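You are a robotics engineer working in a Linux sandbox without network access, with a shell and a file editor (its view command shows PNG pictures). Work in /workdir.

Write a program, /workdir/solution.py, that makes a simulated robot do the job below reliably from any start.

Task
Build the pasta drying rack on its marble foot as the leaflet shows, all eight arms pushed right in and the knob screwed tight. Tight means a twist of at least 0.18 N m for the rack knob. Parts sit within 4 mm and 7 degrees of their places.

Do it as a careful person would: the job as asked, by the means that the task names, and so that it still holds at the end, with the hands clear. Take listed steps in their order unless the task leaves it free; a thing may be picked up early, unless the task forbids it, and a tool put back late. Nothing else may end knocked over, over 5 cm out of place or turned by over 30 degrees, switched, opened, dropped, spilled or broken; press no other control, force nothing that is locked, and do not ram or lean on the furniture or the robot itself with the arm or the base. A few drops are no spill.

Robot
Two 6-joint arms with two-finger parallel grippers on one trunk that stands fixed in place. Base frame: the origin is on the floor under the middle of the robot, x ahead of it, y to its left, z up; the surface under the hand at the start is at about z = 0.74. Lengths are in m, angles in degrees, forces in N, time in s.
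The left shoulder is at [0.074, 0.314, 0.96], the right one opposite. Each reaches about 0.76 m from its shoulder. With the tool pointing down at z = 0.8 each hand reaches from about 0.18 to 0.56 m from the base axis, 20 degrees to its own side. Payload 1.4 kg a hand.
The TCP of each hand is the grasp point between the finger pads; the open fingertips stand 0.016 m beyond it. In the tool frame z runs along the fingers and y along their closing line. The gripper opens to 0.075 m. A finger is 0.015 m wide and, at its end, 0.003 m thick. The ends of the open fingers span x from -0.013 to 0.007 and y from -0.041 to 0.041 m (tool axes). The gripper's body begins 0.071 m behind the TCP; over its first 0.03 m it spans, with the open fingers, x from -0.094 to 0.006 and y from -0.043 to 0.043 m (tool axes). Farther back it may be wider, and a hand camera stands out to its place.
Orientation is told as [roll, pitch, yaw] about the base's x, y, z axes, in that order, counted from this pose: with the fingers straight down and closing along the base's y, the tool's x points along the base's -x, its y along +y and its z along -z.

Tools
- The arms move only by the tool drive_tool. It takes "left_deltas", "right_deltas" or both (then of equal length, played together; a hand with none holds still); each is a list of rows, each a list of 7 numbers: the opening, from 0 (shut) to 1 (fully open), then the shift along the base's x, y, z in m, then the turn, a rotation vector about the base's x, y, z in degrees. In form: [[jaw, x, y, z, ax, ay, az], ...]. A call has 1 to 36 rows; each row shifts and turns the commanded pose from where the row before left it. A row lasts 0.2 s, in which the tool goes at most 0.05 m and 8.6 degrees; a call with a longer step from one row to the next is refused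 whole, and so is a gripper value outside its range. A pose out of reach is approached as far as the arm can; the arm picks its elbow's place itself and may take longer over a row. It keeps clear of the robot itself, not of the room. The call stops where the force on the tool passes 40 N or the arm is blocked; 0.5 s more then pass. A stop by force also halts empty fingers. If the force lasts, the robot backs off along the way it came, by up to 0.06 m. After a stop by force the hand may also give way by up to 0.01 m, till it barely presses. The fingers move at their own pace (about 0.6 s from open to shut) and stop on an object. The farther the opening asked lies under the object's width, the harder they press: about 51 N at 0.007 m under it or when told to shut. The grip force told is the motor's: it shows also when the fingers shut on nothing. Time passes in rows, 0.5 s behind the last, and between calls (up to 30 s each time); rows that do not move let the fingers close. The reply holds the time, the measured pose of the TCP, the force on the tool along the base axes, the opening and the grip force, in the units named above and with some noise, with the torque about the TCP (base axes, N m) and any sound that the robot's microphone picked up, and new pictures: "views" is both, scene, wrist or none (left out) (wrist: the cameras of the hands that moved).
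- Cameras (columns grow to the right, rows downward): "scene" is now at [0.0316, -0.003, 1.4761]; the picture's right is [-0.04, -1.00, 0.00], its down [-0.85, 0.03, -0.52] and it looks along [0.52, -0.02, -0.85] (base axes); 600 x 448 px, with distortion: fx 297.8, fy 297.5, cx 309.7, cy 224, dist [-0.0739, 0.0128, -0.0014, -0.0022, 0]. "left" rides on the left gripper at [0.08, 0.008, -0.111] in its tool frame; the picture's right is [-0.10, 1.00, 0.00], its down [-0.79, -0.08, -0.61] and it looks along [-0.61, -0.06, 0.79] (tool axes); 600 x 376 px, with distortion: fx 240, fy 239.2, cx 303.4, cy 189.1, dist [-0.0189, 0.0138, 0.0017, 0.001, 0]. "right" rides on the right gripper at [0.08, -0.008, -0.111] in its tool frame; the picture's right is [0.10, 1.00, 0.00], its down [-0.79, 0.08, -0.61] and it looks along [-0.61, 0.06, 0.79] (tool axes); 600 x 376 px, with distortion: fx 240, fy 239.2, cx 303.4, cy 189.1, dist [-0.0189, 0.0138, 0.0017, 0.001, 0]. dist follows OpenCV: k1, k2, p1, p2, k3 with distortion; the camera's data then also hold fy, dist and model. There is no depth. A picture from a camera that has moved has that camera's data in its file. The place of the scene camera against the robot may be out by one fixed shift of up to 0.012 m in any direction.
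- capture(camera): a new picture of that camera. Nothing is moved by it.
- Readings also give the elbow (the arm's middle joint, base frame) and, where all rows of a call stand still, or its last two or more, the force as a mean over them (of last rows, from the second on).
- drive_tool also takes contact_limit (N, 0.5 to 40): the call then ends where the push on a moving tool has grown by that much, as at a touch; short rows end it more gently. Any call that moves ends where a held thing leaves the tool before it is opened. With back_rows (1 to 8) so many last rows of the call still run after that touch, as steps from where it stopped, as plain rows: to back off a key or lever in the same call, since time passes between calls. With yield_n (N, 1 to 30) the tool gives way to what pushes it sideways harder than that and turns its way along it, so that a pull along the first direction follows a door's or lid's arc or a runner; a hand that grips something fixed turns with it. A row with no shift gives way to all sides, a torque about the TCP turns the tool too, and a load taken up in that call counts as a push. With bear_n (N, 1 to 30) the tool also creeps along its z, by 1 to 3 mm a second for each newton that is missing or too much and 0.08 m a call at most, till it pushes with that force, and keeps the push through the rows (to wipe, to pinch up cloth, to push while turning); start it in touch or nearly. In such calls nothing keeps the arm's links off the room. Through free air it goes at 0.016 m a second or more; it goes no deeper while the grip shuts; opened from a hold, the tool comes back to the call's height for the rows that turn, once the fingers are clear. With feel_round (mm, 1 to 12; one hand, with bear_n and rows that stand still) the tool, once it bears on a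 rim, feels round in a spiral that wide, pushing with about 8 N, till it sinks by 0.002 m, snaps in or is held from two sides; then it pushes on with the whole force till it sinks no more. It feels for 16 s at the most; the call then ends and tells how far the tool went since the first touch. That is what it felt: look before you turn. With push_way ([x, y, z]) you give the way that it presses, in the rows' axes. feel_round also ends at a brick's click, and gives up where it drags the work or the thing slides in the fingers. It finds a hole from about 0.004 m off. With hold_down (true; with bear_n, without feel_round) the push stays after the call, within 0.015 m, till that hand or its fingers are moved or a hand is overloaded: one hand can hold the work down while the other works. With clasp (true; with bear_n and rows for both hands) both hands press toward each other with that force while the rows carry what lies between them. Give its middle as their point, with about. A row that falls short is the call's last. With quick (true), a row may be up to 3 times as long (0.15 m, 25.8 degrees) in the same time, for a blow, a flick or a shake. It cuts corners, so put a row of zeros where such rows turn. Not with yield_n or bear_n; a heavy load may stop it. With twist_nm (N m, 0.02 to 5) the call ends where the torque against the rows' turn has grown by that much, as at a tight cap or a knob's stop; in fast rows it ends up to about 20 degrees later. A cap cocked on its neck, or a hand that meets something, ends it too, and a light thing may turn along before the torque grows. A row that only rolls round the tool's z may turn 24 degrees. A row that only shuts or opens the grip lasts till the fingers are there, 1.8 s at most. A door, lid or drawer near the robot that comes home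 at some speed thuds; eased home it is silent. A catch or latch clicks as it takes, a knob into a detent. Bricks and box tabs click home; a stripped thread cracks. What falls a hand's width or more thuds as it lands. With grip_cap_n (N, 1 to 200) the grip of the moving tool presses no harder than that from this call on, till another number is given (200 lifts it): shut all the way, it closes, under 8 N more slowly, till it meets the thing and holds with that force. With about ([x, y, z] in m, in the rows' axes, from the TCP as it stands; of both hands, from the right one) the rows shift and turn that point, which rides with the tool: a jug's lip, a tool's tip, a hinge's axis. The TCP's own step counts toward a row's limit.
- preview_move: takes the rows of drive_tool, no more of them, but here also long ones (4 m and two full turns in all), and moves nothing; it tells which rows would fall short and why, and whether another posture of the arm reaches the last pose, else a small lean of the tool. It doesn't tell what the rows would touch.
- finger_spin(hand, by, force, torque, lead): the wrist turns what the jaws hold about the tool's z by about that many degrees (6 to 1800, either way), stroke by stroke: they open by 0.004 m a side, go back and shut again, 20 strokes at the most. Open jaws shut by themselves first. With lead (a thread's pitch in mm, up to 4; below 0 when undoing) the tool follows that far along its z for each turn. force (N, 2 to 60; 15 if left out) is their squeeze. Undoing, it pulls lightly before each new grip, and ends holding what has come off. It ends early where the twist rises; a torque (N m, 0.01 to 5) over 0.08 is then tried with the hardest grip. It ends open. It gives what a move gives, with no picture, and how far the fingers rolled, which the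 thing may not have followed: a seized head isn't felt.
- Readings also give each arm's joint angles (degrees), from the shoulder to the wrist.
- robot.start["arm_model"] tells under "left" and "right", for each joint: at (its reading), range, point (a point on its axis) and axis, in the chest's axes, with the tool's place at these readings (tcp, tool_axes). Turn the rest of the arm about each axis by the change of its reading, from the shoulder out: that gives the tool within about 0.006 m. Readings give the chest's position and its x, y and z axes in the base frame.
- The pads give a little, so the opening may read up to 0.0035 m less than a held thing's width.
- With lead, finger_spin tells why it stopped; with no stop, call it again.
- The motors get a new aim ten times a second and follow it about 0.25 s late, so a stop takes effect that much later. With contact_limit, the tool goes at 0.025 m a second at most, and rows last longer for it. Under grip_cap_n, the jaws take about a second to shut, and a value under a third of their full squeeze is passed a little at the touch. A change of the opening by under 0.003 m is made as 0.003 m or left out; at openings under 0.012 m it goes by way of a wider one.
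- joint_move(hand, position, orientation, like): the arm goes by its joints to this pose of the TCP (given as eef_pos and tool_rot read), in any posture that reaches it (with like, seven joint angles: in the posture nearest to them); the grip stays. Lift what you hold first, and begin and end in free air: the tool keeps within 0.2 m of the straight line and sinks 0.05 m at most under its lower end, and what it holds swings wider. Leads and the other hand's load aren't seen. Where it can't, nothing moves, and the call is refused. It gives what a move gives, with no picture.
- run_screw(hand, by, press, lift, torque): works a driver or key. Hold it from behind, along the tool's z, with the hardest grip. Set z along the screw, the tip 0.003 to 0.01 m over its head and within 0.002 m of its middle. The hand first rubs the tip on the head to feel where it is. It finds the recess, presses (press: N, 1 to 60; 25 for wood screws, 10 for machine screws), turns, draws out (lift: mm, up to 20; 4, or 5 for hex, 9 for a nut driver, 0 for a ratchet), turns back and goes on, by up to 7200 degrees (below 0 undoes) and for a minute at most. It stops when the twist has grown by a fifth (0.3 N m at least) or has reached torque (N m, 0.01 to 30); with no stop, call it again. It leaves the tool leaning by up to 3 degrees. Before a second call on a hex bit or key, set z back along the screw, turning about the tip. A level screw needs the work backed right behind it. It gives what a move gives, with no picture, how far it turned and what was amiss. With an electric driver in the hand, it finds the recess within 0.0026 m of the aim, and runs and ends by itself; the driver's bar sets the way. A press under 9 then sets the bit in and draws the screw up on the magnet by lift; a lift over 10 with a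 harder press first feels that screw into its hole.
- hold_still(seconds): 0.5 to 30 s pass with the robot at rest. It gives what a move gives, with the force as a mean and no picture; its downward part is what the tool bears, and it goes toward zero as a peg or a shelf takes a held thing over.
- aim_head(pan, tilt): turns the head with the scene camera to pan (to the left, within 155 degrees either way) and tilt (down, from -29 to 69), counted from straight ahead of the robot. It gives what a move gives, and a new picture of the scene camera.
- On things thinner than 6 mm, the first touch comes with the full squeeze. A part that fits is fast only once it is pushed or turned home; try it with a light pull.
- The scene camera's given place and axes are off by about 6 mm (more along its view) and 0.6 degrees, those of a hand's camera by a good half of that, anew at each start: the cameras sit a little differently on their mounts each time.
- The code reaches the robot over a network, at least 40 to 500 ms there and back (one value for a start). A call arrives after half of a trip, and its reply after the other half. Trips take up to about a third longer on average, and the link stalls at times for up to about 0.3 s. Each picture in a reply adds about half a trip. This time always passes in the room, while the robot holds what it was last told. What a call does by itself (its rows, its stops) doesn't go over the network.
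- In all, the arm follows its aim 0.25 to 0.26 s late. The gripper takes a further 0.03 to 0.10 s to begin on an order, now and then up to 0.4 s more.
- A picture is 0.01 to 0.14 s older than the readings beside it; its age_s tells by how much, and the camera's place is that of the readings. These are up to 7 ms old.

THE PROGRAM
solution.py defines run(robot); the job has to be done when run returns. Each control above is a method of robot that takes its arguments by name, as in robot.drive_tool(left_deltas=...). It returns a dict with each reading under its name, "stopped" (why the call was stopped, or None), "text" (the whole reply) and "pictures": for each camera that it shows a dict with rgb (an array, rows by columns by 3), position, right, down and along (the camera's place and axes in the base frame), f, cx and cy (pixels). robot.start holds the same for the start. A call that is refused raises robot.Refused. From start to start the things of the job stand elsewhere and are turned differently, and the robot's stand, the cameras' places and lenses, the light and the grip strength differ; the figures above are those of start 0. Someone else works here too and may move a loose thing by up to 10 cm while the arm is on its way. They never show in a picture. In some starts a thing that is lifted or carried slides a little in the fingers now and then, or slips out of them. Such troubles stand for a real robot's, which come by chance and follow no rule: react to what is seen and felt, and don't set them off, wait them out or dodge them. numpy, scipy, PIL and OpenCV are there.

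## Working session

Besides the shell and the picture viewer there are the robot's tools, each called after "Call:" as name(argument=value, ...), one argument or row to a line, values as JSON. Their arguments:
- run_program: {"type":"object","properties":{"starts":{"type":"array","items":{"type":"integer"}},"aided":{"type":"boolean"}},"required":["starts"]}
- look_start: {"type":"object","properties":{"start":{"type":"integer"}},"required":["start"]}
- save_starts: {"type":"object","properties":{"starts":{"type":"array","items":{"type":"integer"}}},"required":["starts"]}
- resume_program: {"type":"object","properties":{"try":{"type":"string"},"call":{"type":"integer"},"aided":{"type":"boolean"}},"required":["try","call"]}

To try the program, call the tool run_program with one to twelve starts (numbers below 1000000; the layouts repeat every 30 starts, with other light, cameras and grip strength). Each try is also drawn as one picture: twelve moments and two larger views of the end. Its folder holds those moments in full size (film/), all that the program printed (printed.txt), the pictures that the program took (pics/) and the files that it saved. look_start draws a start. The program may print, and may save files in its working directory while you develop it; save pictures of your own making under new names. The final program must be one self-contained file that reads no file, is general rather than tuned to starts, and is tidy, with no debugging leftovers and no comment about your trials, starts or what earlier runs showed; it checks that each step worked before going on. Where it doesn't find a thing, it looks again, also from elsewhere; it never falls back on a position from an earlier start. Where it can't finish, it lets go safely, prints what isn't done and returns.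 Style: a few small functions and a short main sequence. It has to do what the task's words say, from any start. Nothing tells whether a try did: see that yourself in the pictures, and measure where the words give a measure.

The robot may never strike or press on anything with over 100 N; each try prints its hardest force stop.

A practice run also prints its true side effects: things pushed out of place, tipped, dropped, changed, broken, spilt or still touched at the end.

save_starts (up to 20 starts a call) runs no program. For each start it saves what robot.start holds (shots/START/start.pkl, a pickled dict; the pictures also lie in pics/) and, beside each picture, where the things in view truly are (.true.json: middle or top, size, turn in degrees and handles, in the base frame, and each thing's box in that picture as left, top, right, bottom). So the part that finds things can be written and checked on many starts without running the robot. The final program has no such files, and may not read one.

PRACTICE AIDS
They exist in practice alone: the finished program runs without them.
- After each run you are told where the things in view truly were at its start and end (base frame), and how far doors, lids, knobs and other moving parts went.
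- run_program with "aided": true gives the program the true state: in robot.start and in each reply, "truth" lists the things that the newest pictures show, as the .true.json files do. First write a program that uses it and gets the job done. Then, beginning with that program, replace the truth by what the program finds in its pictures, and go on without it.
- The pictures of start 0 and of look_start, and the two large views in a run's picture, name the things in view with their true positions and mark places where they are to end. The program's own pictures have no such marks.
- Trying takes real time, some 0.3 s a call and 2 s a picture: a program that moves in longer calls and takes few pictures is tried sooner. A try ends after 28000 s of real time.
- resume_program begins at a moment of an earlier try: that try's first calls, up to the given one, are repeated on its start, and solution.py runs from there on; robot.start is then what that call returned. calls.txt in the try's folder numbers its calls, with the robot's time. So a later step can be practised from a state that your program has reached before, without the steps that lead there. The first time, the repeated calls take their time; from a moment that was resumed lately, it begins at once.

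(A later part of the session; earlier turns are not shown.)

```bash
cd /workdir && cat src/b_vision.py src/c_parts.py
```

```text
# ---------------------------------------------------------------- pictures


def blur(image, sigma):
    return cv2.GaussianBlur(image, (0, 0), sigma)


def ramp(values, low, high):
    return np.clip((values - low) / (high - low), 0, 1)


def sample(image, pixels, how=cv2.INTER_LINEAR):
    grid = pixels.reshape(len(pixels), -1, 2).astype(np.float32)
    found = cv2.remap(image, grid, None, how, borderMode=cv2.BORDER_REPLICATE)
    return found.reshape(pixels.shape[:-1] + image.shape[2:])


class Picture:
    """A camera's picture, with maps of its materials. The green table gives the white balance."""

    def __init__(self, data, grey=None):
        axes = np.array([data["right"], data["down"], data["along"]]).T
        self.pose = frame(data["position"], Rotation.from_matrix(axes).as_matrix())
        self.focal = np.array([data["f"], data.get("fy", data["f"])], float)
        self.centre = np.array([data["cx"], data["cy"]], float) - 0.5
        self.dist = np.array(data.get("dist", np.zeros(5)), float)
        self.rgb = np.asarray(data["rgb"]).astype(np.float32)
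        self.size = np.array(self.rgb.shape[1::-1])
        self.light = self.rgb.mean(2)
        logs = np.log(blur(self.rgb, 0.7) + 12)
        tint = logs[..., :2] - logs[..., 1:]
        self.grey = self.white_balance(tint, grey)
        self.red, self.yellow = np.moveaxis(tint - self.grey, 2, 0)
        self.red = self.red + 0.13 * ramp(self.rgb[..., 0], 232, 248) * ramp(self.yellow, 0.06, 0.11)
        self.wood = ramp(self.red + self.yellow, 0.12, 0.27) * ramp(self.red, -0.01, 0.04)
        self.table = ramp(self.red - 0.3 * self.yellow, -0.045, -0.105) * ramp(self.light, 15, 35)
        plain = (1 - self.wood) * (1 - self.table)
        dark = ramp(self.red - self.yellow, -0.06, 0.03)
        self.woods = self.wood * (1 - dark), self.wood * dark
        self.paper = plain * ramp(self.light, 120, 160)
        self.materials = {WOOD: self.wood, STONE: (1 - self.table) * ramp(self.light, 25, 55)}
        self.detail = np.dstack([0.17 * np.sqrt(self.light + 6), self.red, 0.7 * self.yellow])
        self.slopes = {}

    def white_balance(self, tint, known):
        lit = tint[::3, ::3][self.light[::3, ::3] > 70]
        limit = np.percentile(lit[:, 0], 20) if known is None else known[0] - 0.08
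        table = lit[lit[:, 0] < limit]
        if known is not None and len(table) < 2500:
            return known
        return (np.median(table, 0) + [0.13, -0.05]).astype(np.float32)

    def pixels(self, points):
        """Where points given in the camera's frame appear."""
        flat = np.clip(points[..., :2] / np.maximum(points[..., 2:], 1e-3), -1.8, 1.8)
        x, y = flat[..., 0], flat[..., 1]
        k1, k2, p1, p2, k3 = self.dist
        r2 = x * x + y * y
        radial = 1 + r2 * (k1 + r2 * (k2 + r2 * k3))
        bent = np.stack([x * radial + 2 * p1 * x * y + p2 * (r2 + 2 * x * x),
                         y * radial + 2 * p2 * x * y + p1 * (r2 + 2 * y * y)], -1)
        return bent * self.focal + self.centre

    def rays(self, pixels):
        """Directions, in the camera's frame, in which pixels look."""
        pixels = np.atleast_2d(np.asarray(pixels, float))
        rays = np.c_[(pixels - self.centre) / self.focal, np.ones(len(pixels))]
        for _ in range(12):
            rays[:, :2] += (pixels - self.pixels(rays)) / self.focal
        return rays

    def inside(self, pixels, margin=3):
        return np.all((pixels > margin) & (pixels < self.size - 1 - margin), -1)

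    def silhouette(self, clouds):
        """The pixels that the convex hulls of these clouds of points (camera's frame) cover."""
        image = np.zeros(self.light.shape, np.uint8)
        for points in clouds:
            if points[:, 2].min() > 0.02:
                cv2.fillConvexPoly(image, cv2.convexHull((self.pixels(points) * 16).astype(np.int32)), 1, shift=4)
        return image > 0

    def slope(self, material, scale):
        """Gradient of a material's map, and the strength of edges by direction, at a scale in pixels."""
        if (material, scale) not in self.slopes:
            image = blur(self.materials.get(material, 0 * self.wood), scale) * 2.5 * scale
            gy, gx = np.gradient(image)
            if scale not in self.slopes:
                dy, dx = np.gradient(blur(self.detail, 0.8), axis=(0, 1))
                tensor = np.dstack([(dx * dx).sum(2), (dx * dy).sum(2), (dy * dy).sum(2)])
                tensor /= tensor[..., :1] + tensor[..., 2:] + 0.04 ** 2
                self.slopes[scale] = blur(tensor, scale) * (0.6 + 0.4 * scale)
            self.slopes[material, scale] = np.dstack([gx, gy])
        return self.slopes[material, scale], self.slopes[scale]


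# ---------------------------------------------------------------- fitting shapes to pictures


def hidden(points, solids):
    """Which points (camera's frame) lie behind one of the convex solids."""
    behind = np.zeros(len(points), bool)
    for planes in solids:
        near = planes[:, 3] + 0.0004
        far = points @ planes[:, :3].T + near
        cross = far / np.where(far == near, 1e-9, far - near)
        enter = np.where((far > 0) & (near <= 0), cross, 0).max(1, initial=0)
        leave = np.where((far <= 0) & (near > 0), cross, 1).min(1, initial=1)
        behind |= (enter < leave) & ~((far > 0) & (near > 0)).any(1)
    return behind


def masked(points, balls):
    """Which points (camera's frame) lie in or behind one of the balls."""
    depth = np.linalg.norm(points, axis=1, keepdims=True)
    along = points / depth @ balls[:, :3].T
    nearest = np.clip(along, 0, depth)
    return ((balls[:, :3] ** 2).sum(1) - 2 * nearest * along + nearest ** 2 < balls[:, 3] ** 2).any(1)


class View:
    """A picture, with the solids and balls (camera's frame) that may hide a thing in it."""

    def __init__(self, picture, solids=(), balls=np.zeros((0, 4))):
        self.picture, self.solids, self.balls = picture, list(solids), balls


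class Outline:
    """The edge points of a shape that a view should show, and how steps along root's columns move them."""

    def __init__(self, view, shape, pose, root, spacing=2.5):
        picture, shape = view.picture, shape.at(pose)
        points = shape.edges[:, :3]
        facing = [(shape.edges[:, k:k + 3] * points).sum(1) < 0 for k in (6, 9)]
        border = facing[0] ^ facing[1]
        pixels = picture.pixels(points)
        seen = np.where(shape.edges[:, 12] > 0, border, facing[0] | facing[1]) & (points[:, 2] > 0.02)
        index = np.flatnonzero(seen & picture.inside(pixels))
        along = picture.pixels(points[index] + 1e-4 * shape.edges[index, 3:6]) - pixels[index]
        cells = np.c_[pixels[index] // spacing, np.arctan2(along[:, 1], along[:, 0]) % np.pi // 0.8, border[index]]
        kept = np.unique(cells @ [1e6, 1e2, 10, 1], return_index=True)[1]
        kept = kept[~masked(points[index[kept]], view.balls)]
        kept = kept[~hidden(points[index[kept]], shape.solids + view.solids)]
        edges, points = shape.edges[index[kept]], points[index[kept]]
        self.picture, self.pixels, self.border = picture, pixels[index[kept]], border[index[kept]]
        self.material = edges[:, 13].astype(int)
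        outward = picture.pixels(points + 1e-4 * (edges[:, 6:9] + edges[:, 9:12])) - self.pixels
        self.normals = unit(along[kept])[:, ::-1] * [1, -1]
        self.normals *= np.where((outward * self.normals).sum(1) < 0, -1, 1)[:, None]
        moves = root[:3].T[:, None] + np.cross(np.radians(root[3:]).T[:, None], points - pose[:3, 3])
        self.motion = np.moveaxis(picture.pixels(points + 0.01 * moves) - self.pixels, 0, 2) / 0.01
        self.rates = np.einsum("ij,ijk->ik", self.normals, self.motion)

    def __len__(self):
        return len(self.pixels)

    def match(self, steps, scale):
        """How well the outline, moved by each of the steps, lies on the picture's edges."""
        score = np.zeros(len(steps))
        for material in np.unique(self.material):
            own = self.material == material
            nx, ny = self.normals[own].T
            pixels = self.pixels[own] + np.moveaxis(self.motion[own] @ steps.T, 2, 0)
            slope, tensor = (sample(image, pixels) for image in self.picture.slope(material, scale))
            contrast = -(slope[..., 0] * nx + slope[..., 1] * ny) * self.border[own]
            edge = tensor[..., 0] * (nx * nx - 0.3) + 2 * tensor[..., 1] * nx * ny + tensor[..., 2] * (ny * ny - 0.3)
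            score += (contrast + 0.6 * edge).sum(1)
        return score / len(self)

    def offsets(self, reach):
        """For each point: how far off the most fitting edge lies, how sure that is, and its drop in brightness."""
        picture, run = self.picture, np.arange(-reach - 2, reach + 2.1, 0.5)
        line = self.pixels[:, None] + run[:, None] * self.normals[:, None]
        side = (self.normals[:, ::-1] * [1, -1])[:, None]
        profile = sum(sample(picture.detail, line + k * side, cv2.INTER_CUBIC) for k in (-1, 0, 1)) / 3
        strength = np.linalg.norm(profile[:, 5:-3] - profile[:, 3:-5], axis=2)
        merit = strength / (strength + 0.1) * np.exp(-0.7 * (run[4:-4] / reach) ** 2)
        for material in np.intersect1d(self.material, list(picture.materials)):
            own = (self.material == material) & self.border
            if own.any():
                share = sample(picture.materials[material], line[own])
                merit[own] *= (0.25 + 0.75 * share[:, :-8]) * (1 - 0.35 * share[:, 8:])
        peak = (strength[:, 1:-1] >= strength[:, :-2]) & (strength[:, 1:-1] > strength[:, 2:])
        best = (merit[:, 1:-1] * peak).argmax(1)
        rows = np.arange(len(best))
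        a, b, c = (strength[rows, best + k] for k in range(3))
        offset = run[5:-5][best] + 0.25 * np.clip((a - c) / np.minimum(a - 2 * b + c, -1e-6), -1, 1)
        inner, outer = profile[rows, best + 1, 0] ** 2, profile[rows, best + 9, 0] ** 2
        return offset, ramp(b, 0.015, 0.09) * peak[rows, best], (inner - outer) / (inner + outer)


class Fit:
    """Lays a shape onto a view, from an expected pose (camera's frame) that may be off by root @ x, x of unit spread.

    Gives x, its covariance, the pose, and the share of the outline that lies on edges."""

    GLARE = 0.84  # pixels by which the bright side of an edge spreads

    def __init__(self, view, shape, pose, root):
        self.view, self.shape, self.expected, self.root = view, shape, pose, root
        self.x, self.covariance, self.quality, self.count = np.zeros(6), np.eye(6), 0.0, 0
        self.search()
        for reach in (4, 3, 2, 2):
            self.settle(reach)

    @property
    def pose(self):
        return nudged(self.expected, self.root @ self.x)

    def outline(self, spacing):
        return Outline(self.view, self.shape, self.pose, self.root, spacing * self.shape.spacing)

    def search(self):
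        """Coarse alignment: narrow a cloud of guesses down to where the outline lies on edges."""
        random, cloud = np.random.default_rng(0), np.eye(len(self.x))
        for _ in range(14):
            outline = self.outline(4)
            play = np.sqrt(((outline.rates @ cloud) ** 2).sum() / max(len(outline), 1))
            if play < 0.8:
                return
            scale = min((1, 1.5, 2.5, 4, 6, 9), key=lambda s: abs(s - 0.4 * play))
            steps = random.standard_normal((700, len(self.x))) @ cloud.T
            score = outline.match(steps, scale) - 0.004 * ((self.x + steps) ** 2).sum(1)
            best = steps[np.argsort(-score)[:45]]
            self.x = self.x + best.mean(0)
            cloud = np.linalg.cholesky(np.cov(best.T) + 0.08 * cloud @ cloud.T + 1e-9 * np.eye(len(self.x)))

    def settle(self, reach):
        """Robust least squares, with some allowance for glare, a swollen outline, a shifted picture and a wrong size."""
        outline = self.outline(2.5)
        self.quality, self.count = 0.0, len(outline)
        if self.count < 6:
            return
        offset, sure, drop = outline.offsets(reach)
        offset -= self.GLARE * drop
        growth = ((outline.pixels - outline.pixels.mean(0)) * outline.normals).sum(1)
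        rates = np.c_[outline.rates, 0.25 * drop, 0.2 * outline.border, 0.2 * outline.normals,
                      self.shape.size_doubt * growth]
        before, step = np.r_[self.x, np.zeros(5)], np.zeros(11)
        for _ in range(6):
            weight = sure / (1 + ((offset - rates @ step) / (0.25 * reach)) ** 2) ** 2 / (0.5 + self.count / 150)
            covariance = np.linalg.inv((rates.T * weight) @ rates + np.eye(11))
            step = covariance @ (rates.T @ (weight * offset) - before)
        self.x, self.covariance = self.x + step[:6], covariance[:6, :6]
        self.quality = (sure * (np.abs(offset - rates @ step) < 0.8)).sum() / max(self.count, 20)
# ---------------------------------------------------------------- the parts of the rack (m)

TABLE, BOARD_TOP = 0.74, 0.748
PLATE_TOP, SOCKET_FLOOR, BLOCK_TOP = 0.024, 0.025, 0.052
TENON, SHOULDER, SPINDLE_TOP, POST_TOP = 0.0285, 0.1625, 0.262, 0.283
HUB_FACE, ARM_END, HOLE_DEPTH = 0.030, 0.080, 0.018
THREAD_PITCH = 0.00125
ALONG_X = frame(rotation=turn(Y * 90))


def hub_shape(hole_angle):
    shape = loft(8, [(-0.015, 0.0602), (0.015, 0.0602)]) + opening(4, 0.0149, frame(Z * 0.015))
    for k in range(4):
        shape += opening(16, 0.013, standing(0, 0, 0, hole_angle + 90 * k) @ frame(X * HUB_FACE) @ ALONG_X)
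    return shape


FOOT = (loft(4, [(0, 0.15), (PLATE_TOP, 0.15)], STONE, 0.004, 0.0022)
        + loft(4, [(PLATE_TOP, 0.056), (BLOCK_TOP, 0.056)]) + opening(4, 0.021, frame(Z * BLOCK_TOP)))
POST = (loft(4, [(0, 0.0164), (0.003, 0.02), (TENON, 0.02)])
        + loft(4, [(TENON, 0.028), (SHOULDER, 0.028)], bevel=0.0009)
        + loft(4, [(SHOULDER, 0.014), (SPINDLE_TOP - 0.004, 0.014), (SPINDLE_TOP, 0.0094)])
        + loft(16, [(SPINDLE_TOP, 0.008), (POST_TOP, 0.008)]))
POST.size_doubt = 0.02
LIGHT_HUB, DARK_HUB = hub_shape(0), hub_shape(45)
SPACER = loft(32, [(-0.02, 0.034), (0.02, 0.034)]) + opening(24, 0.0205, frame(Z * 0.02))
WASHER = loft(32, [(-0.004, 0.044), (0.004, 0.044)]) + opening(12, 0.0092, frame(Z * 0.004))
KNOB = (loft(24, [(-0.015, 0.0336), (0.002, 0.0336), (0.008, 0.0305), (0.0125, 0.021), (0.015, 0.007)])
        + opening(12, 0.0088, frame(Z * -0.015, TOOL_DOWN)))
DOWEL = loft(24, [(-ARM_END, 0.009), (0.0015 - ARM_END, 0.012), (ARM_END - 0.0015, 0.012), (ARM_END, 0.009)],
             step=0.003).at(ALONG_X)
FREE_END = DOWEL.only(lambda points: points[:, 0] < 0.016 - ARM_END)
FREE_END.spacing = 0.4


class Kind:
    """A kind of part: its shape and hue, the (pose, yaws) in which it rests, and those in which only a fall leaves it."""

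    def __init__(self, shape, rests, falls=(), spread=(6, 6, 5, 4, 4, 5), count=1, dark=False, turns=1, level=0, ends=()):
        self.shape, self.rests, self.falls, self.count, self.dark = shape, rests, list(falls), count, dark
        self.spread = np.divide(spread, [1000, 1000, 1000, 1, 1, 1])
        self.turns, self.level, self.ends = turns, level, ends

    def fallen(self):
        """The same kind after a fall, which may leave it askew, toppled or on top of something."""
        kind = copy(self)
        kind.rests = self.rests + self.falls + [(frame(Z * 0.02) @ rest, yaws) for rest, yaws in self.rests]
        kind.spread, kind.turns = self.spread * [1, 1, 1.3, 2, 2, 1.6], 6 if self.falls else self.turns
        return kind


def upright(height, *yaws):
    return frame(Z * (0.745 + height / 2)), yaws or (0,)


def on_side(width, yaws, middle=0.0, spin=0):
    return frame(Z * (0.745 + width / 2)) @ ALONG_X @ standing(0, 0, -middle, spin), yaws


HUB_RESTS = [upright(0.03, *range(0, 90, 15))], [on_side(0.06, range(-60, 120, 20), spin=spin) for spin in (0, 45)]
KINDS = {
    "marble foot": Kind(FOOT, [(frame(Z * TABLE), range(0, 90, 10))], spread=(7, 7, 5, 0.7, 0.7, 6), turns=4, level=0.785),
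    "rack post": Kind(POST, [on_side(0.045, range(0, 360, 5), 0.12)], spread=(8, 8, 7, 2, 2, 2.5), turns=2),
    "light hub": Kind(LIGHT_HUB, *HUB_RESTS, turns=6),
    "dark hub": Kind(DARK_HUB, *HUB_RESTS, dark=True, turns=6),
    "wooden spacer": Kind(SPACER, [upright(0.04)], [on_side(0.034, range(-60, 120, 30))]),
    "wooden washer": Kind(WASHER, [upright(0.02)], [(frame(Z * 0.758, turn(Y * 40)), range(0, 360, 60))]),
    "rack knob": Kind(KNOB, [upright(0.03)], [on_side(0.034, range(0, 360, 45)), (frame(Z * 0.76, TOOL_DOWN), [0])],
                      dark=True),
    "rack arm": Kind(DOWEL, [(frame(Z * 0.758), range(0, 180, 4))], spread=(6, 6, 6, 2, 2, 2), count=8,
                     ends=np.outer((1, -1), np.linspace(0.092, 0.14, 9))[..., None] * X)}
```

```bash
cd /workdir && cat src/e_belief.py src/g_cell.py
```

```text
# ---------------------------------------------------------------- what is known about arms, cameras and parts


def spreads(shift, tilt):
    """Six spreads from those of a shift (mm) and a turn (degrees), each one number or three."""
    return np.r_[np.ones(3) * shift / 1000, np.ones(3) * tilt]


ON_TABLE = spreads(np.array([1.5, 1.5, 0.3]), np.array([0.1, 0.1, 1.0]))


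class Belief:
    """All the small unknown errors, with their joint covariance: a Kalman filter."""

    def __init__(self):
        self.mean, self.covariance = np.zeros(0), np.zeros((0, 0))

    def add(self, spread):
        slots = np.arange(len(spread)) + len(self.mean)
        self.mean, self.covariance = np.pad(self.mean, (0, len(slots))), np.pad(self.covariance, (0, len(slots)))
        self.blur(slots, spread)
        return slots

    def blur(self, slots, spread, keep=1.0):
        """Keeps only that share of what is known about the slots, and adds doubt."""
        self.mean[slots] *= keep
        self.covariance[slots] *= keep
        self.covariance[:, slots] *= keep
        self.covariance[slots, slots] += np.square(spread)

    def doubt(self, pose_of, slots):
        """The root of a pose's covariance, and how the errors follow a step along its columns."""
        pose, rates = pose_of(), np.zeros((6, len(self.mean)))
        for slot in slots:
            self.mean[slot] += 1e-5
            rates[:, slot] = step_between(pose, pose_of()) / 1e-5
            self.mean[slot] -= 1e-5
        root = np.linalg.cholesky(rates @ self.covariance @ rates.T + np.diag(spreads(0.15, 0.1) ** 2))
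        return root, np.linalg.solve(root, rates @ self.covariance).T

    def learn(self, gain, fit):
        self.mean += gain @ fit.x
        self.covariance -= gain @ (np.eye(6) - fit.covariance) @ gain.T


class Body:
    """Something that rests on or is held by another body (or the room), at a pose known only roughly."""

    def __init__(self, belief, name, shape=None):
        self.belief, self.name, self.shape = belief, name, shape
        self.own = belief.add(np.zeros(6))
        self.holder = self.pivot = self.rest = self.slack = None

    def place(self, holder, pose, spread, about=None):
        """The spread is in the holder's axes, about the body's origin or the given point of the holder."""
        local = pose if holder is None else inv(holder.pose) @ pose
        self.holder, self.pivot = holder, frame(local[:3, 3] if about is None else about)
        self.rest, self.slack = inv(self.pivot) @ local, spread
        self.jostle()

    def jostle(self):
        """Forgets where it is within the slack of its place."""
        self.belief.blur(self.own, self.slack, keep=0)

    def loosen(self, spread):
        self.belief.blur(self.own, spread)

    @property
    def pose(self):
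        local = nudged(self.pivot, self.belief.mean[self.own]) @ self.rest
        return local if self.holder is None else self.holder.pose @ local

    @property
    def position(self):
        return self.pose[:3, 3]

    @property
    def offset(self):
        """How far it is from where it was placed, in its holder's axes."""
        return self.belief.mean[self.own][:3]

    @property
    def slots(self):
        return set(self.own) | (set() if self.holder is None else self.holder.slots)

    def rides_on(self, other):
        return self is other or (isinstance(self.holder, Body) and self.holder.rides_on(other)) or self.holder is other


class Arm:
    """An arm as read and as it truly stands: its joints are offset and sag, and some play is left over."""

    PLAY = spreads(1.6, 0.35)

    def __init__(self, belief, name, start):
        self.belief, self.name, self.side = belief, name, 1 if name == "left" else -1
        self.flaws = belief.add(np.r_[np.full(6, 1.5), 0.3, 0.4, 1.0, 1.0, spreads(3, 0.3)])
        self.play = belief.add(self.PLAY)
        self.slots = set(self.flaws) | set(self.play)
        self.read, self.jaw, self.load, self.width, self.taken_at = None, 1.0, None, 0.0, None
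        self.take_readings(start)
        self.camera = Body(belief, name)
        self.camera.place(self, Picture(start["pictures"][name]).pose, spreads(2.5, 0.3))

    def take_readings(self, reply):
        self.gap = reply[self.name + "_finger_gap"]
        rotation = Rotation.from_euler("xyz", reply[self.name + "_tool_rot"], degrees=True).as_matrix()
        read = frame(reply[self.name + "_eef_pos"], rotation @ TOOL_DOWN)
        if self.read is not None:
            step = step_between(self.read, read)
            keep = np.exp(-np.linalg.norm(step[:3]) / 0.25 - np.linalg.norm(step[3:]) / 70)
            self.belief.blur(self.play, self.PLAY * np.sqrt(1 - keep ** 2), keep)
        self.read, self.effects = read, self.flaw_effects(read)

    def flaw_effects(self, read):
        """How each flaw shifts and turns the tool at this reading."""
        _, points, axes = linkage(joints_for(read, self.side)[0], self.side)
        joints = np.vstack([np.cross(np.radians(axes), read[:3, 3] - points).T, axes.T])
        weights = np.array([1.2, 1.0, 0.4, 0.4, 1.0])[:, None] * -9.8 * Z
        centres = np.array([points[1:3].mean(0), points[2:4].mean(0), *points[3:5], carry(read, (-0.044, 0, -0.1))])
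        loads = [axes[j] @ np.cross(centres[k:] - points[j], weights[k:]).sum(0)
                 for j, k in ((1, 0), (2, 1), (3, 3), (4, 4))]
        stand = np.eye(6)
        stand[:3, 3:] = np.cross(np.radians(np.eye(3)), read[:3, 3] - points[0]).T
        return np.c_[joints, joints[:, 1:5] * loads, stand]

    def unsettle(self, share):
        """Allows for more play than usual."""
        self.belief.blur(self.play, share * self.PLAY)

    def error(self, effects):
        return effects @ self.belief.mean[self.flaws] + self.belief.mean[self.play]

    @property
    def pose(self):
        return nudged(self.read, self.error(self.effects))

    def reading_for(self, pose):
        read = pose
        for _ in range(3):
            read = nudged(pose, -self.error(self.flaw_effects(read)))
        return read

    def balls(self):
        hand = moved(hand_balls(self.gap, self.side), self.pose)
        return np.vstack([hand, link_balls(joints_for(self.pose, self.side)[0], self.side)])
# ---------------------------------------------------------------- the robot at its table


class Trouble(Exception):
    """A step did not work out."""


class OutOfReach(Trouble):
    """An arm cannot get to where it should."""


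class Lost(Trouble):
    """A part is not where it was thought to be."""

    def __init__(self, part):
        super().__init__(f"the {part.name} is not where it was")
        self.part = part


def tool_at(position, head, pitch, roll=0.0):
    """A tool pose: fingers tilted by pitch from straight down toward the heading, then rolled about themselves."""
    return frame(position, turn(Z * head) @ turn(Y * -pitch) @ TOOL_DOWN @ turn(Z * roll))


def shifted(pose, shift):
    return frame(pose[:3, 3] + shift, pose[:3, :3])


def swung(pose, centre, angle):
    """The pose turned about the upright through a point."""
    return frame(centre, turn(Z * angle)) @ frame(-np.asarray(centre)) @ pose


def span(stops):
    """The length of a way through these postures, in degrees."""
    return np.abs(np.diff(stops, axis=0) * [1.5, 1.5, 1.5, 1, 1, 0.7]).max(1, initial=0).sum()


def short_way(first, last, free):
    """Postures that lead from the first to the last by free stretches, found by growing ways from both ends."""
    if free(first, last):
        return [first, last]
    random, trees, found = np.random.default_rng(0), ([[first]], [[last]]), []
    for attempt in range(700):
        stop = first + (last - first) * random.random() + random.normal(0, min(6 + attempt / 8, 30), 6)
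        stop, links = np.clip(stop, JOINT_RANGE[:, 0] + 6, JOINT_RANGE[:, 1] - 6), []
        for ways in trees:
            way = min(ways, key=lambda way: span(way) + 1.5 * span([way[-1], stop]))
            if free(way[-1], stop):
                links.append(way + [stop])
                ways.append(links[-1])
        if len(links) == 2:
            found.append(links[0] + links[1][-2::-1])
            if len(found) >= 8 or attempt > 200:
                break
    return min(found, key=span, default=None)


class Cell:
    """The robot's arms and cameras, and the parts found so far."""

    def __init__(self, robot):
        self.robot, self.belief = robot, Belief()
        self.left, self.right = self.arms = [Arm(self.belief, name, robot.start) for name in ("left", "right")]
        self.head = Body(self.belief, "scene")
        self.parts, self.rack, self.right_in, self.greys, self.awkward = [], {}, set(), {}, [0 * Z]
        self.kinds, self.table, self.site, self.tight = dict(KINDS), None, None, False
        self.random, self.setbacks = np.random.default_rng(0), 0
        for name, data in robot.start["pictures"].items():
            self.greys[name] = Picture(data).grey

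    def on(self, holder):
        return [part for part in self.parts if part.rides_on(holder)]

    def loose(self, name=None):
        """The parts that lie about, the nearest first."""
        return sorted((part for part in self.parts if part.holder is None and name in (None, part.name)),
                      key=lambda part: part.position[0])

    def forget(self, part):
        gone = self.on(part)
        self.parts = [other for other in self.parts if other not in gone]
        self.rack = {name: other for name, other in self.rack.items() if other not in gone}

    def mislay(self, part):
        """Forgets a part that has fallen, and seeks its kind in more poses from now on."""
        self.forget(part)
        self.kinds[part.name] = KINDS[part.name].fallen()

    def other(self, arm):
        return self.left if arm is self.right else self.right

    def call(self, control, **arguments):
        try:
            reply = getattr(self.robot, control)(**arguments)
        except self.robot.Refused as refusal:
            raise Trouble(f"{control} was refused: {refusal}") from None
        for arm in self.arms:
            if arm.name + "_eef_pos" in reply:
                arm.take_readings(reply)
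        for arm in self.arms:
            if arm.load and arm.gap < arm.width - 0.005:
                part, arm.load = arm.load, None
                self.mislay(part)
                raise Lost(part)
        return reply

    # ------------------------------------------------------------ seeing

    def picture(self, camera):
        picture = Picture(self.call("capture", camera=camera.name)["pictures"][camera.name], self.greys[camera.name])
        self.greys[camera.name] = picture.grey
        return picture

    def view(self, camera, picture, without=None):
        back = inv(camera.pose)
        solids = [planes @ inv(back @ part.pose) for part in self.parts if part is not without
                  for planes in part.shape.solids]
        balls = moved(np.vstack([arm.balls() for arm in self.arms]), back) + [0, 0, 0, 0.001]
        return View(picture, solids, balls[balls[:, 2] > 2.2 * balls[:, 3]])

    def measure(self, camera, picture, part, shape=None):
        """Learns from a part's outline. True if it is there, False if it is not, None if it is out of sight."""
        def relative():
            return inv(camera.pose) @ part.pose
        root, gain = self.belief.doubt(relative, part.slots ^ camera.slots)
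        fit = Fit(self.view(camera, picture, part), shape or part.shape, relative(), root)
        self.fit = fit
        if fit.count < 14:
            return None
        slippery = part.shape is DOWEL and part.holder is None  # its long edges fit even when it is far off along them
        if fit.quality < (0.74 - 0.04 * self.setbacks if slippery else 0.42) or np.linalg.norm(fit.x) > 6:
            return False
        self.belief.learn(gain, fit)
        return True

    def missing(self):
        """How many parts of each kind are not accounted for."""
        counts = {name: kind.count - sum(part.name == name for part in self.parts) for name, kind in KINDS.items()}
        return {name: count for name, count in counts.items() if count}

    def covered(self, camera, picture):
        """The pixels whose wood belongs to known parts."""
        whole = picture.silhouette([c for part in self.parts for c in part.shape.at(inv(camera.pose) @ part.pose).corners])
        return whole | band(whole, 0, 1.5)

    def survey(self):
        """Turns the head to the table, and finds the table and the parts on it."""
        reply = self.call("aim_head", pan=-8, tilt=56)
        picture = Picture(reply["pictures"]["scene"], self.greys["scene"])
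        self.head.place(None, picture.pose, spreads(7, 0.6))
        self.table = table_top(picture, picture.pose)
        self.search(self.head, picture)

    def take_stock(self, camera, doubted=None):
        """Measures the loose parts in view and looks for missing ones. A doubted part is sought anew unless it is plain."""
        picture = self.picture(camera)
        for part in sorted(self.loose(), key=lambda part: part.shape is not FOOT):
            ambiguous = part.name.endswith("hub") or self.kinds[part.name] is not KINDS[part.name] and KINDS[part.name].falls
            if part is doubted and (ambiguous or not self.measure(camera, picture, part)):
                self.forget(part)
            elif part is not doubted:
                self.measure(camera, picture, part)
        self.search(camera, picture)

    def search(self, camera, picture):
        """Looks for missing parts in a picture, and adds them, the plainest first."""
        where = self.table & (camera is self.head or np.linalg.norm(GRID - camera.position[:2], axis=2) < 0.45)
        for least in (1.55, 1.25):
            view, covered = self.view(camera, picture), self.covered(camera, picture)
            fits = [(name, fit) for name, count in self.missing().items()
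                    for fit in sightings(self.kinds[name], view, camera.pose, covered, where, count + 3)]
            while fits:
                merits = [merit(KINDS[name], picture, fit, covered) for name, fit in fits]
                name, fit = fits[np.argmax(merits)]
                if max(merits) < least:
                    break
                self.add(name, camera.pose @ fit.pose)
                L('found', name, '%.2f' % max(merits), vs_truth(self.parts[-1]))
                self.measure(camera, picture, self.parts[-1])
                fits = [pair for pair, value in zip(fits, merits)
                        if value >= least and pair[0] in self.missing() and pair[1] is not fit]
                covered = self.covered(camera, picture)

    def add(self, name, pose):
        part = Body(self.belief, name, KINDS[name].shape)
        if name == "marble foot":
            part.place(None, standing(*pose[:2, 3], TABLE, bearing(pose[:3, 0])), 6 * ON_TABLE * [1, 1, 0.2, 0.2, 0.2, 1])
        else:
            part.place(None, pose, 1.3 * self.kinds[name].spread)
        self.parts.append(part)

    def look(self, camera, *parts):
        picture = self.picture(camera)
        return [self.measure(camera, picture, part) for part in parts]

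    def confirm(self, cameras, part, *others):
        """Makes sure that at least one of the cameras sees a part where it should be."""
        for _ in range(2):
            if any([self.look(camera, *others, part)[-1] for camera in cameras]):
                return
            part.loosen(0.5 * part.slack)
            for camera in cameras:
                camera.holder.unsettle(2)
        raise Lost(part)

    # ------------------------------------------------------------ room to move

    def clearance_test(self, arm, ignore=(), gap=None, floor=BOARD_TOP):
        """A function telling how near the arm, with what it holds, comes to anything at a tool pose."""
        held = self.on(arm)
        points = np.vstack([np.zeros((0, 3))] + [carry(inv(arm.pose) @ part.pose, part.shape.edges[::7, :3])
                                                 for part in held if part not in ignore])
        solids = [planes @ inv(part.pose) for part in self.parts if part not in held and part not in ignore
                  for planes in part.shape.solids] + [STAND, np.array([[0, 0, 1, -floor]])]
        starts, planes = np.cumsum([0] + [len(s) for s in solids[:-1]]), np.vstack(solids)
        others = np.vstack([self.other(arm).balls() + [0, 0, 0, 0.01], column_balls(-arm.side)])
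        hand = np.vstack([hand_balls(arm.gap if gap is None else gap, arm.side), np.c_[points, np.zeros(len(points))]])

        def clearance(pose):
            ends = moved(hand, pose)
            balls = np.vstack([ends, link_balls(joints_for(pose, arm.side)[0], arm.side)])
            apart = np.maximum.reduceat(balls[:, :3] @ planes[:, :3].T + planes[:, 3], starts, 1).min(1) - balls[:, 3]
            return min(apart.min(), room_between(balls, others), room_between(ends, column_balls(arm.side)))
        return clearance

    def route(self, arm, goal):
        """Tool poses to the goal along straight stretches of joint travel that keep clear of everything."""
        clearance = self.clearance_test(arm)
        ends = [(pose[:3, 3], clearance(pose) - 0.003) for pose in (arm.pose, goal)]
        farthest = max(0.72, arm.pose[0, 3] + 0.02, goal[0, 3] + 0.02)

        def stretch(a, b):
            return (linkage(joints, arm.side)[0] for joints in np.linspace(a, b, int(span([a, b]) / 4) + 2)[1:])

        def free(a, b):
            return all(pose[0, 3] < farthest and clearance(pose) > min(
                0.022, *(room + 0.15 * np.linalg.norm(pose[:3, 3] - end) for end, room in ends))
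                for pose in stretch(a, b))

        stops = short_way(*(joints_for(pose, arm.side)[0] for pose in (arm.pose, goal)), free)
        if stops is None:
            raise OutOfReach(f"no free way for the {arm.name} arm")
        return [pose for a, b in zip(stops, stops[1:]) for pose in stretch(a, b)]

    # ------------------------------------------------------------ moving

    def rows(self, arm, poses, pace):
        rows, read = [], arm.read
        for pose in poses:
            step = step_between(read, read := arm.reading_for(pose))
            count = max(1, int(np.ceil(max(np.linalg.norm(step[:3]), np.linalg.norm(step[3:]) / 180) / pace)))
            rows += [[arm.jaw, *(step / count).tolist()]] * count
        return rows

    def drive(self, arm, poses, pace=0.04, **options):
        """Takes the tool through the poses, by at most pace (m) a row. Gives the reason if it was stopped."""
        rows = self.rows(arm, poses, pace) + [[arm.jaw, 0, 0, 0, 0, 0, 0]] * 2
        for first in range(0, len(rows), 36):
            reply = self.call("drive_tool", **{arm.name + "_deltas": rows[first:first + 36]}, **options)
            if reply["stopped"] or "out of reach" in reply["text"]:
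                return reply["stopped"] or "out of reach"
        return None

    def travel(self, arm, goal):
        stopped = self.drive(arm, self.route(arm, goal))
        if stopped:
            raise Trouble(f"the {arm.name} arm was stopped: {stopped}")

    def stay(self, arm, seconds, **options):
        rows = [[arm.jaw, 0, 0, 0, 0, 0, 0]] * int(np.clip(seconds / 0.2, 1, 36))
        return self.call("drive_tool", **{arm.name + "_deltas": rows}, **options)

    def set_jaw(self, arm, gap, **options):
        arm.jaw = gap / FULL_GAP
        self.stay(arm, 0, **options)

    def park(self, arm):
        aside = tool_at((0.19, 0.56 * arm.side, 0.99), 50 * arm.side, 15)
        if np.linalg.norm(step_between(arm.pose, aside)[:3]) > 0.03:
            self.travel(arm, aside)
```

```bash
cd /workdir && cat src/h_hand.py
```

```text
# ---------------------------------------------------------------- finding, taking and bringing things

IN_HAND = spreads(np.array([1.2, 0.3, 1.2]), np.array([0.4, 1.5, 0.4]))
SLIDE = spreads(np.array([2.0, 0.0, 2.0]), np.array([0.0, 3.0, 0.0]))
LOOKOUTS = ((0.35, -0.45), (0.62, -0.4), (0.66, -0.1), (0.33, -0.12), (0.35, 0.3), (0.62, 0.35), (0.66, 0.05))


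def bearing_from(arm, point):
    return bearing(point - shoulder(arm.side))


def yaw_of(part):
    return bearing(part.pose[:3, 0])


def hand_heading(pose):
    return bearing(pose[:3, 2] - pose[:3, 0])


def behind(pose, distance):
    return pose @ frame(-Z * distance)


def spare(arm, pose):
    return joints_for(arm.reading_for(pose), arm.side)[1]


def tool_for(arm, part, pose):
    """Where the tool must be for the part that it holds to be at that pose."""
    return pose @ inv(part.pose) @ arm.pose


def cheapest(cell, arm, options, ignore=(), gap=None, floor=BOARD_TOP, margin=0.002):
    """Of (cost, poses, choice) options, the choice whose poses are all in reach and have room, at least cost."""
    clearance, best = cell.clearance_test(arm, ignore, gap, floor), (np.inf, None)
    options = [(cost + cell.random.random() * 8 * cell.setbacks, poses, choice) for cost, poses, choice in options]
    for cost, poses, choice in sorted(options, key=lambda option: option[0]):
        if cost >= best[0]:
            break
        if min(joints_for(pose, arm.side)[1] for pose in poses) > -8:
            reach = min(spare(arm, pose) for pose in poses)
            room = min(clearance(pose) for pose in poses) if reach > 2 else -1
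            if room > -0.008:
                cost += 3 * max(0, 12 - reach) + 1e4 * max(0, margin - room) + 500 * max(0, margin + 0.012 - room)
                best = min(best, (cost, choice), key=lambda pair: pair[0])
    if best[1] is None:
        raise OutOfReach(f"the {arm.name} arm has no way to reach there")
    return best[1]


def glide(cell, arm, *poses, pace=0.015):
    stopped = cell.drive(arm, poses, pace)
    if stopped:
        raise Trouble(f"the {arm.name} arm was stopped: {stopped}")


def settle(cell, arm, goal, within=0.001):
    """Creeps to a goal, since the soft joints leave the tool a little off its command."""
    for share in (1.0, 0.7, 0.5, 0.5):
        miss = step_between(arm.pose, goal)
        if np.linalg.norm(miss[:3]) < within and np.linalg.norm(miss[3:]) < 700 * within:
            return
        glide(cell, arm, nudged(arm.pose, share * miss))


def watch(cell, arm, point, head, pitch, distance=0.14):
    """Puts an idle hand where its camera sees the point from about that direction."""
    options = []
    for swing, tilt, far in product((0, -15, 15, -30, 30, -45, 45, -70, 70), (0, -10, 10, -20, 20, 30), (0, 0.03, 0.06)):
        facing = behind(tool_at(point, head + swing, pitch + tilt), distance + far)
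        for aside in (0, -30, 30):
            pose = swung(facing, carry(facing, HAND_CAMERA), aside)
            options.append((abs(swing) + abs(tilt) + 400 * far + abs(aside) / 2, [pose], pose))
    arm.jaw = 1.0
    cell.travel(arm, cheapest(cell, arm, options, gap=FULL_GAP, margin=0.025))


def look_round(cell):
    """Has the cameras search the table for missing parts, from one place after another."""
    yield
    for arm in cell.arms:
        cell.park(arm)
    cell.take_stock(cell.head)
    yield
    for x, y in LOOKOUTS:
        arm, spot = cell.left if y > 0 else cell.right, np.array([x, y, TABLE])
        if arm.load is None:
            with suppress(OutOfReach):
                watch(cell, arm, spot, bearing_from(arm, spot), 25, 0.2)
                cell.take_stock(arm.camera)
                yield


def find(cell, arm, name):
    """A loose part of that name, just seen from close by. Those that gave trouble come last."""
    for _ in look_round(cell):
        for part in sorted(cell.loose(name), key=lambda part: sum(cdist([part.position], cell.awkward)[0] < 0.02))[:3]:
            middle = carry(part.pose, part.shape.edges[:, :3].mean(0))
            try:
                watch(cell, arm, middle, bearing_from(arm, middle), 25, 0.22 if part.shape in (FOOT, POST) else 0.13)
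            except OutOfReach:
                cell.forget(part)
                continue
            known = [other for other in cell.loose(name) if other is not part]
            cell.take_stock(arm.camera, part)
            new = [found for found in cell.loose(name) if found not in known]
            found = min(new, key=lambda found: np.linalg.norm(found.position - part.position), default=None)
            if found and np.linalg.norm(found.position - part.position) < 0.2:
                cell.awkward.append(found.position)
                return found
    cell.kinds[name] = KINDS[name].fallen()
    raise Trouble(f"the {name} was not found")


def short_of(pose, distance, steep):
    """A pose on the way in: along the fingers, or more from above."""
    return shifted(pose, distance * unit(steep * Z - pose[:3, 2]))


def close_in(cell, arm, part, grip, gap, steep=0):
    """Brings the open fingers around a part, looking on the way."""
    arm.jaw = gap / FULL_GAP
    cell.travel(arm, short_of(part.pose @ grip, 0.08, steep))
    for distance in (0.04, 0.003):
        cell.confirm([arm.camera], part)
        glide(cell, arm, short_of(part.pose @ grip, distance, steep))
    settle(cell, arm, part.pose @ grip, 0.0015)


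def shut_on(cell, arm, part, grip, width):
    """Shuts the fingers on a part, which they centre and square between them."""
    off = step_between(np.eye(4), inv(arm.pose) @ part.pose @ grip) * [1, 0, 1, 0, 1, 0]
    cell.set_jaw(arm, 0.0)
    if abs(arm.gap - width) > 0.004:
        cell.set_jaw(arm, min(width + 0.015, FULL_GAP))
        raise Lost(part)
    part.place(arm, arm.pose @ nudged(np.eye(4), off) @ inv(grip), IN_HAND, about=(0, 0, 0))
    arm.load, arm.width = part, width


def pick_up(cell, arm, part, grips, width, gap):
    """Lifts a part by the best of its (cost, tool pose) grips, and looks how it sits in the fingers."""
    floor = np.clip(part.shape.at(part.pose).edges[:, 2].min(), TABLE, BOARD_TOP)
    options = [(cost + 4 * steep, [short_of(pose, back, steep) for back in (0, 0.02, 0.045, 0.08)],
                (inv(part.pose) @ pose, steep)) for cost, pose in grips for steep in (0, 2)]
    grip, steep = cheapest(cell, arm, options, [part], gap, floor)
    close_in(cell, arm, part, grip, gap, steep)
    shut_on(cell, arm, part, grip, width)
    arm.taken_at = arm.pose
    cell.drive(arm, [shifted(arm.pose, Z * 0.025), short_of(shifted(arm.pose, Z * 0.04), 0.03, steep)], 0.012)
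    picture = cell.picture(arm.camera)
    if cell.measure(arm.camera, picture, part) is False:
        part.loosen(5 * SLIDE)
        cell.measure(arm.camera, picture, part)


def put_down(cell, arm, pose):
    """Lets go of the part in a hand, with the tool at that pose."""
    part = arm.load
    cell.travel(arm, shifted(pose, Z * 0.04))
    glide(cell, arm, shifted(pose, Z * 0.001), pace=0.008)
    release(cell, arm, None, part.pose, KINDS[part.name].spread, min(arm.width + 0.016, FULL_GAP))
    glide(cell, arm, behind(arm.pose, 0.06))


def handy_places(cell, arm, picture, pitch):
    """Options for laying the held part on bare table in easy reach, its top pointing away from the arm."""
    bare, held = cv2.erode(picture.table, np.ones((11, 11))), inv(arm.pose) @ arm.load.pose
    for far, swing, aside in product(np.arange(0.3, 0.56, 0.03), range(-60, 61, 6), range(-90, 91, 30)):
        pose = tool_at(shoulder(arm.side) + far * heading(swing), swing + aside, pitch)
        points = carry(pose @ held, arm.load.shape.edges[::9, :3])
        pose = shifted(pose, Z * (TABLE + 0.004 - points[:, 2].min()))
        free = sample(bare, picture.pixels(carry(inv(cell.head.pose), points * [1, 1, 0] + Z * TABLE))).mean()
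        askew = abs(wrap(bearing((pose @ held)[:3, 2]) - swing)) if arm.load.shape is POST else abs(aside)
        yield 400 * (1 - free) + 200 * abs(far - 0.37) + askew / 6, [pose, shifted(pose, Z * 0.04), behind(pose, 0.06)], pose


def rearrange(cell, arm, part, width, gap):
    """Moves a part that lies badly to a handier place. A toppled ring is tipped toward upright on the way."""
    cell.park(arm)
    picture = cell.picture(cell.head)
    middle, axis = carry(part.pose, Z * 0.11 * (part.shape is POST)), part.pose[:3, 0 if part.shape is DOWEL else 2]
    heads = bearing(axis) + np.array([0, 180]) if abs(axis[2]) < 0.8 else yaw_of(part) + np.arange(0, 360, 45)
    pick_up(cell, arm, part, [(pitch + 2000 * up + 50 * (heading(head) @ axis < -0.6), tool_at(middle + Z * up, head, pitch))
                              for head in heads for pitch in (-12, 0, 12, 25, 40, 50) for up in (0.003, 0.007, 0.011)], width, gap)
    fingers = arm.taken_at[:3, 2]
    pitch = np.degrees(np.arcsin(fingers @ heading(hand_heading(arm.taken_at))))
    toppled = part.shape not in (POST, DOWEL) and axis[2] < 0.8
    put_down(cell, arm, cheapest(cell, arm, handy_places(cell, arm, picture, 52 if toppled else pitch), [part], floor=TABLE))
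    cell.mislay(part)


def take(cell, arm, name, grips_of, width, gap):
    """Finds and picks up a part of that name, unless the hand holds it already."""
    if arm.load is None:
        part = find(cell, arm, name)
        try:
            pick_up(cell, arm, part, grips_of(cell, part), width, gap)
        except OutOfReach:
            if cell.setbacks:
                rearrange(cell, arm, part, width, gap)
            raise
    return arm.load


class Sides:
    """Takes the left hand's camera to one side of a point after the other, for a view in depth."""

    def __init__(self, cell, point, *heads):
        self.cell, self.point, self.heads = cell, point, heads

    def __iter__(self):
        self.heads = self.heads[::-1]
        for head in self.heads:
            watch(self.cell, self.cell.left, self.point, head, 40)
            L('side', round(head), round(bearing(self.point - self.cell.left.camera.position)))
            yield self.cell.left.camera


def hold_in_view(cell, cameras, part):
    """Measures the rack and a carried part, which may have slid in the fingers. The first camera has to see the part."""
    for slide in (1, 4, 7):
        part.loosen(slide * SLIDE)
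        seen = np.array([cell.look(camera, *cell.rack.values(), part) for camera in cameras]) == 1
        if not seen[:, :-1].any():
            raise Lost(cell.rack["marble foot"])
        if seen[0, -1]:
            return
        part.holder.unsettle(1)
    raise Lost(part)


class Fitting:
    """The part in a hand and its seat on a base. It goes in along a way; its tip meets the base `mouth` short of the seat."""

    def __init__(self, arm, base, seat, mouth, way=-Z, tip=0 * Z):
        self.arm, self.part, self.base, self.seat, self.mouth, self.way, self.tip = arm, arm.load, base, seat, mouth, way, tip
        self.aim = np.zeros(3)

    def tool(self, short, aside=0):
        """The tool's pose when the part is that far short of its seat."""
        return tool_for(self.arm, self.part, self.base.pose @ self.seat @ frame(self.aim + aside - self.way * short))

    def miss(self):
        """How far the tip is short of its seat, and how far it is off its way."""
        tip = carry(inv(self.base.pose @ self.seat) @ self.part.pose, self.tip) - self.tip - self.aim
        return -tip @ self.way, np.linalg.norm(np.cross(tip, self.way))


def line_up(cell, fitting, cameras, within):
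    """Brings a part to the mouth of its seat. The steps all go one way, so the joints' friction doesn't put it aside."""
    arm = fitting.arm
    fitting.aim = np.cross(fitting.way, cell.random.normal(0, 0.0003 * min(cell.setbacks, 3), 3))
    for _ in range(3):
        for ahead, looks in ((0.019, False), (0.012, True), (0.007, False), (0.003, True)):
            glide(cell, arm, fitting.tool(fitting.mouth + ahead))
            if looks:
                hold_in_view(cell, cameras, fitting.part)
        L('line up', mm(fitting.miss()), mm(step_between(arm.pose, fitting.tool(fitting.mouth + ahead))))
        if fitting.miss()[1] < within:
            return
    if fitting.miss()[1] > within + 0.001:
        raise Trouble(f"the {fitting.part.name} could not be lined up")


def lead_in(cell, fitting, eye, short, slack, sway=0.0):
    """Moves a part from the mouth until it is that far short of its seat, swaying in a growing spiral so that it doesn't
    jam. Backs out if it is seen to lag by more than the slack."""
    arm = fitting.arm
    glide(cell, arm, fitting.tool(fitting.mouth - 0.002), pace=0.003)
    spiral = [fitting.tool(short + (1 - share) * (fitting.mouth - 0.002 - short), turn(fitting.way * 1080 * share) @ Y * sway * share)
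              for share in np.linspace(0, 1, 25 if sway else 1)[1:]]
    glide(cell, arm, *spiral, fitting.tool(short), pace=0.003)
    shaken(cell, arm)
    hold_in_view(cell, [eye], fitting.part)
    L('to go', short, mm(fitting.miss()))
    if fitting.miss()[0] > short + slack:
        glide(cell, arm, fitting.tool(fitting.mouth + 0.02), pace=0.008)
        shaken(cell, arm)
        raise Trouble(f"the {fitting.part.name} caught on the way in")


def shaken(cell, arm):
    """Allows for what a touch does to the rack, whose parts have play, and to the arm."""
    arm.unsettle(0.5)
    for part in cell.rack.values():
        part.loosen(0.5 * part.slack)


def release(cell, arm, holder, pose, spread, gap, about=None):
    """Opens the fingers, and notes where the part should come to rest."""
    arm.load.place(holder, pose, spread, about)
    arm.load = None
    cell.set_jaw(arm, gap)


def draw_back(cell, arm, back, up):
    glide(cell, arm, shifted(arm.pose, up * Z - back * heading(hand_heading(arm.pose))))
```

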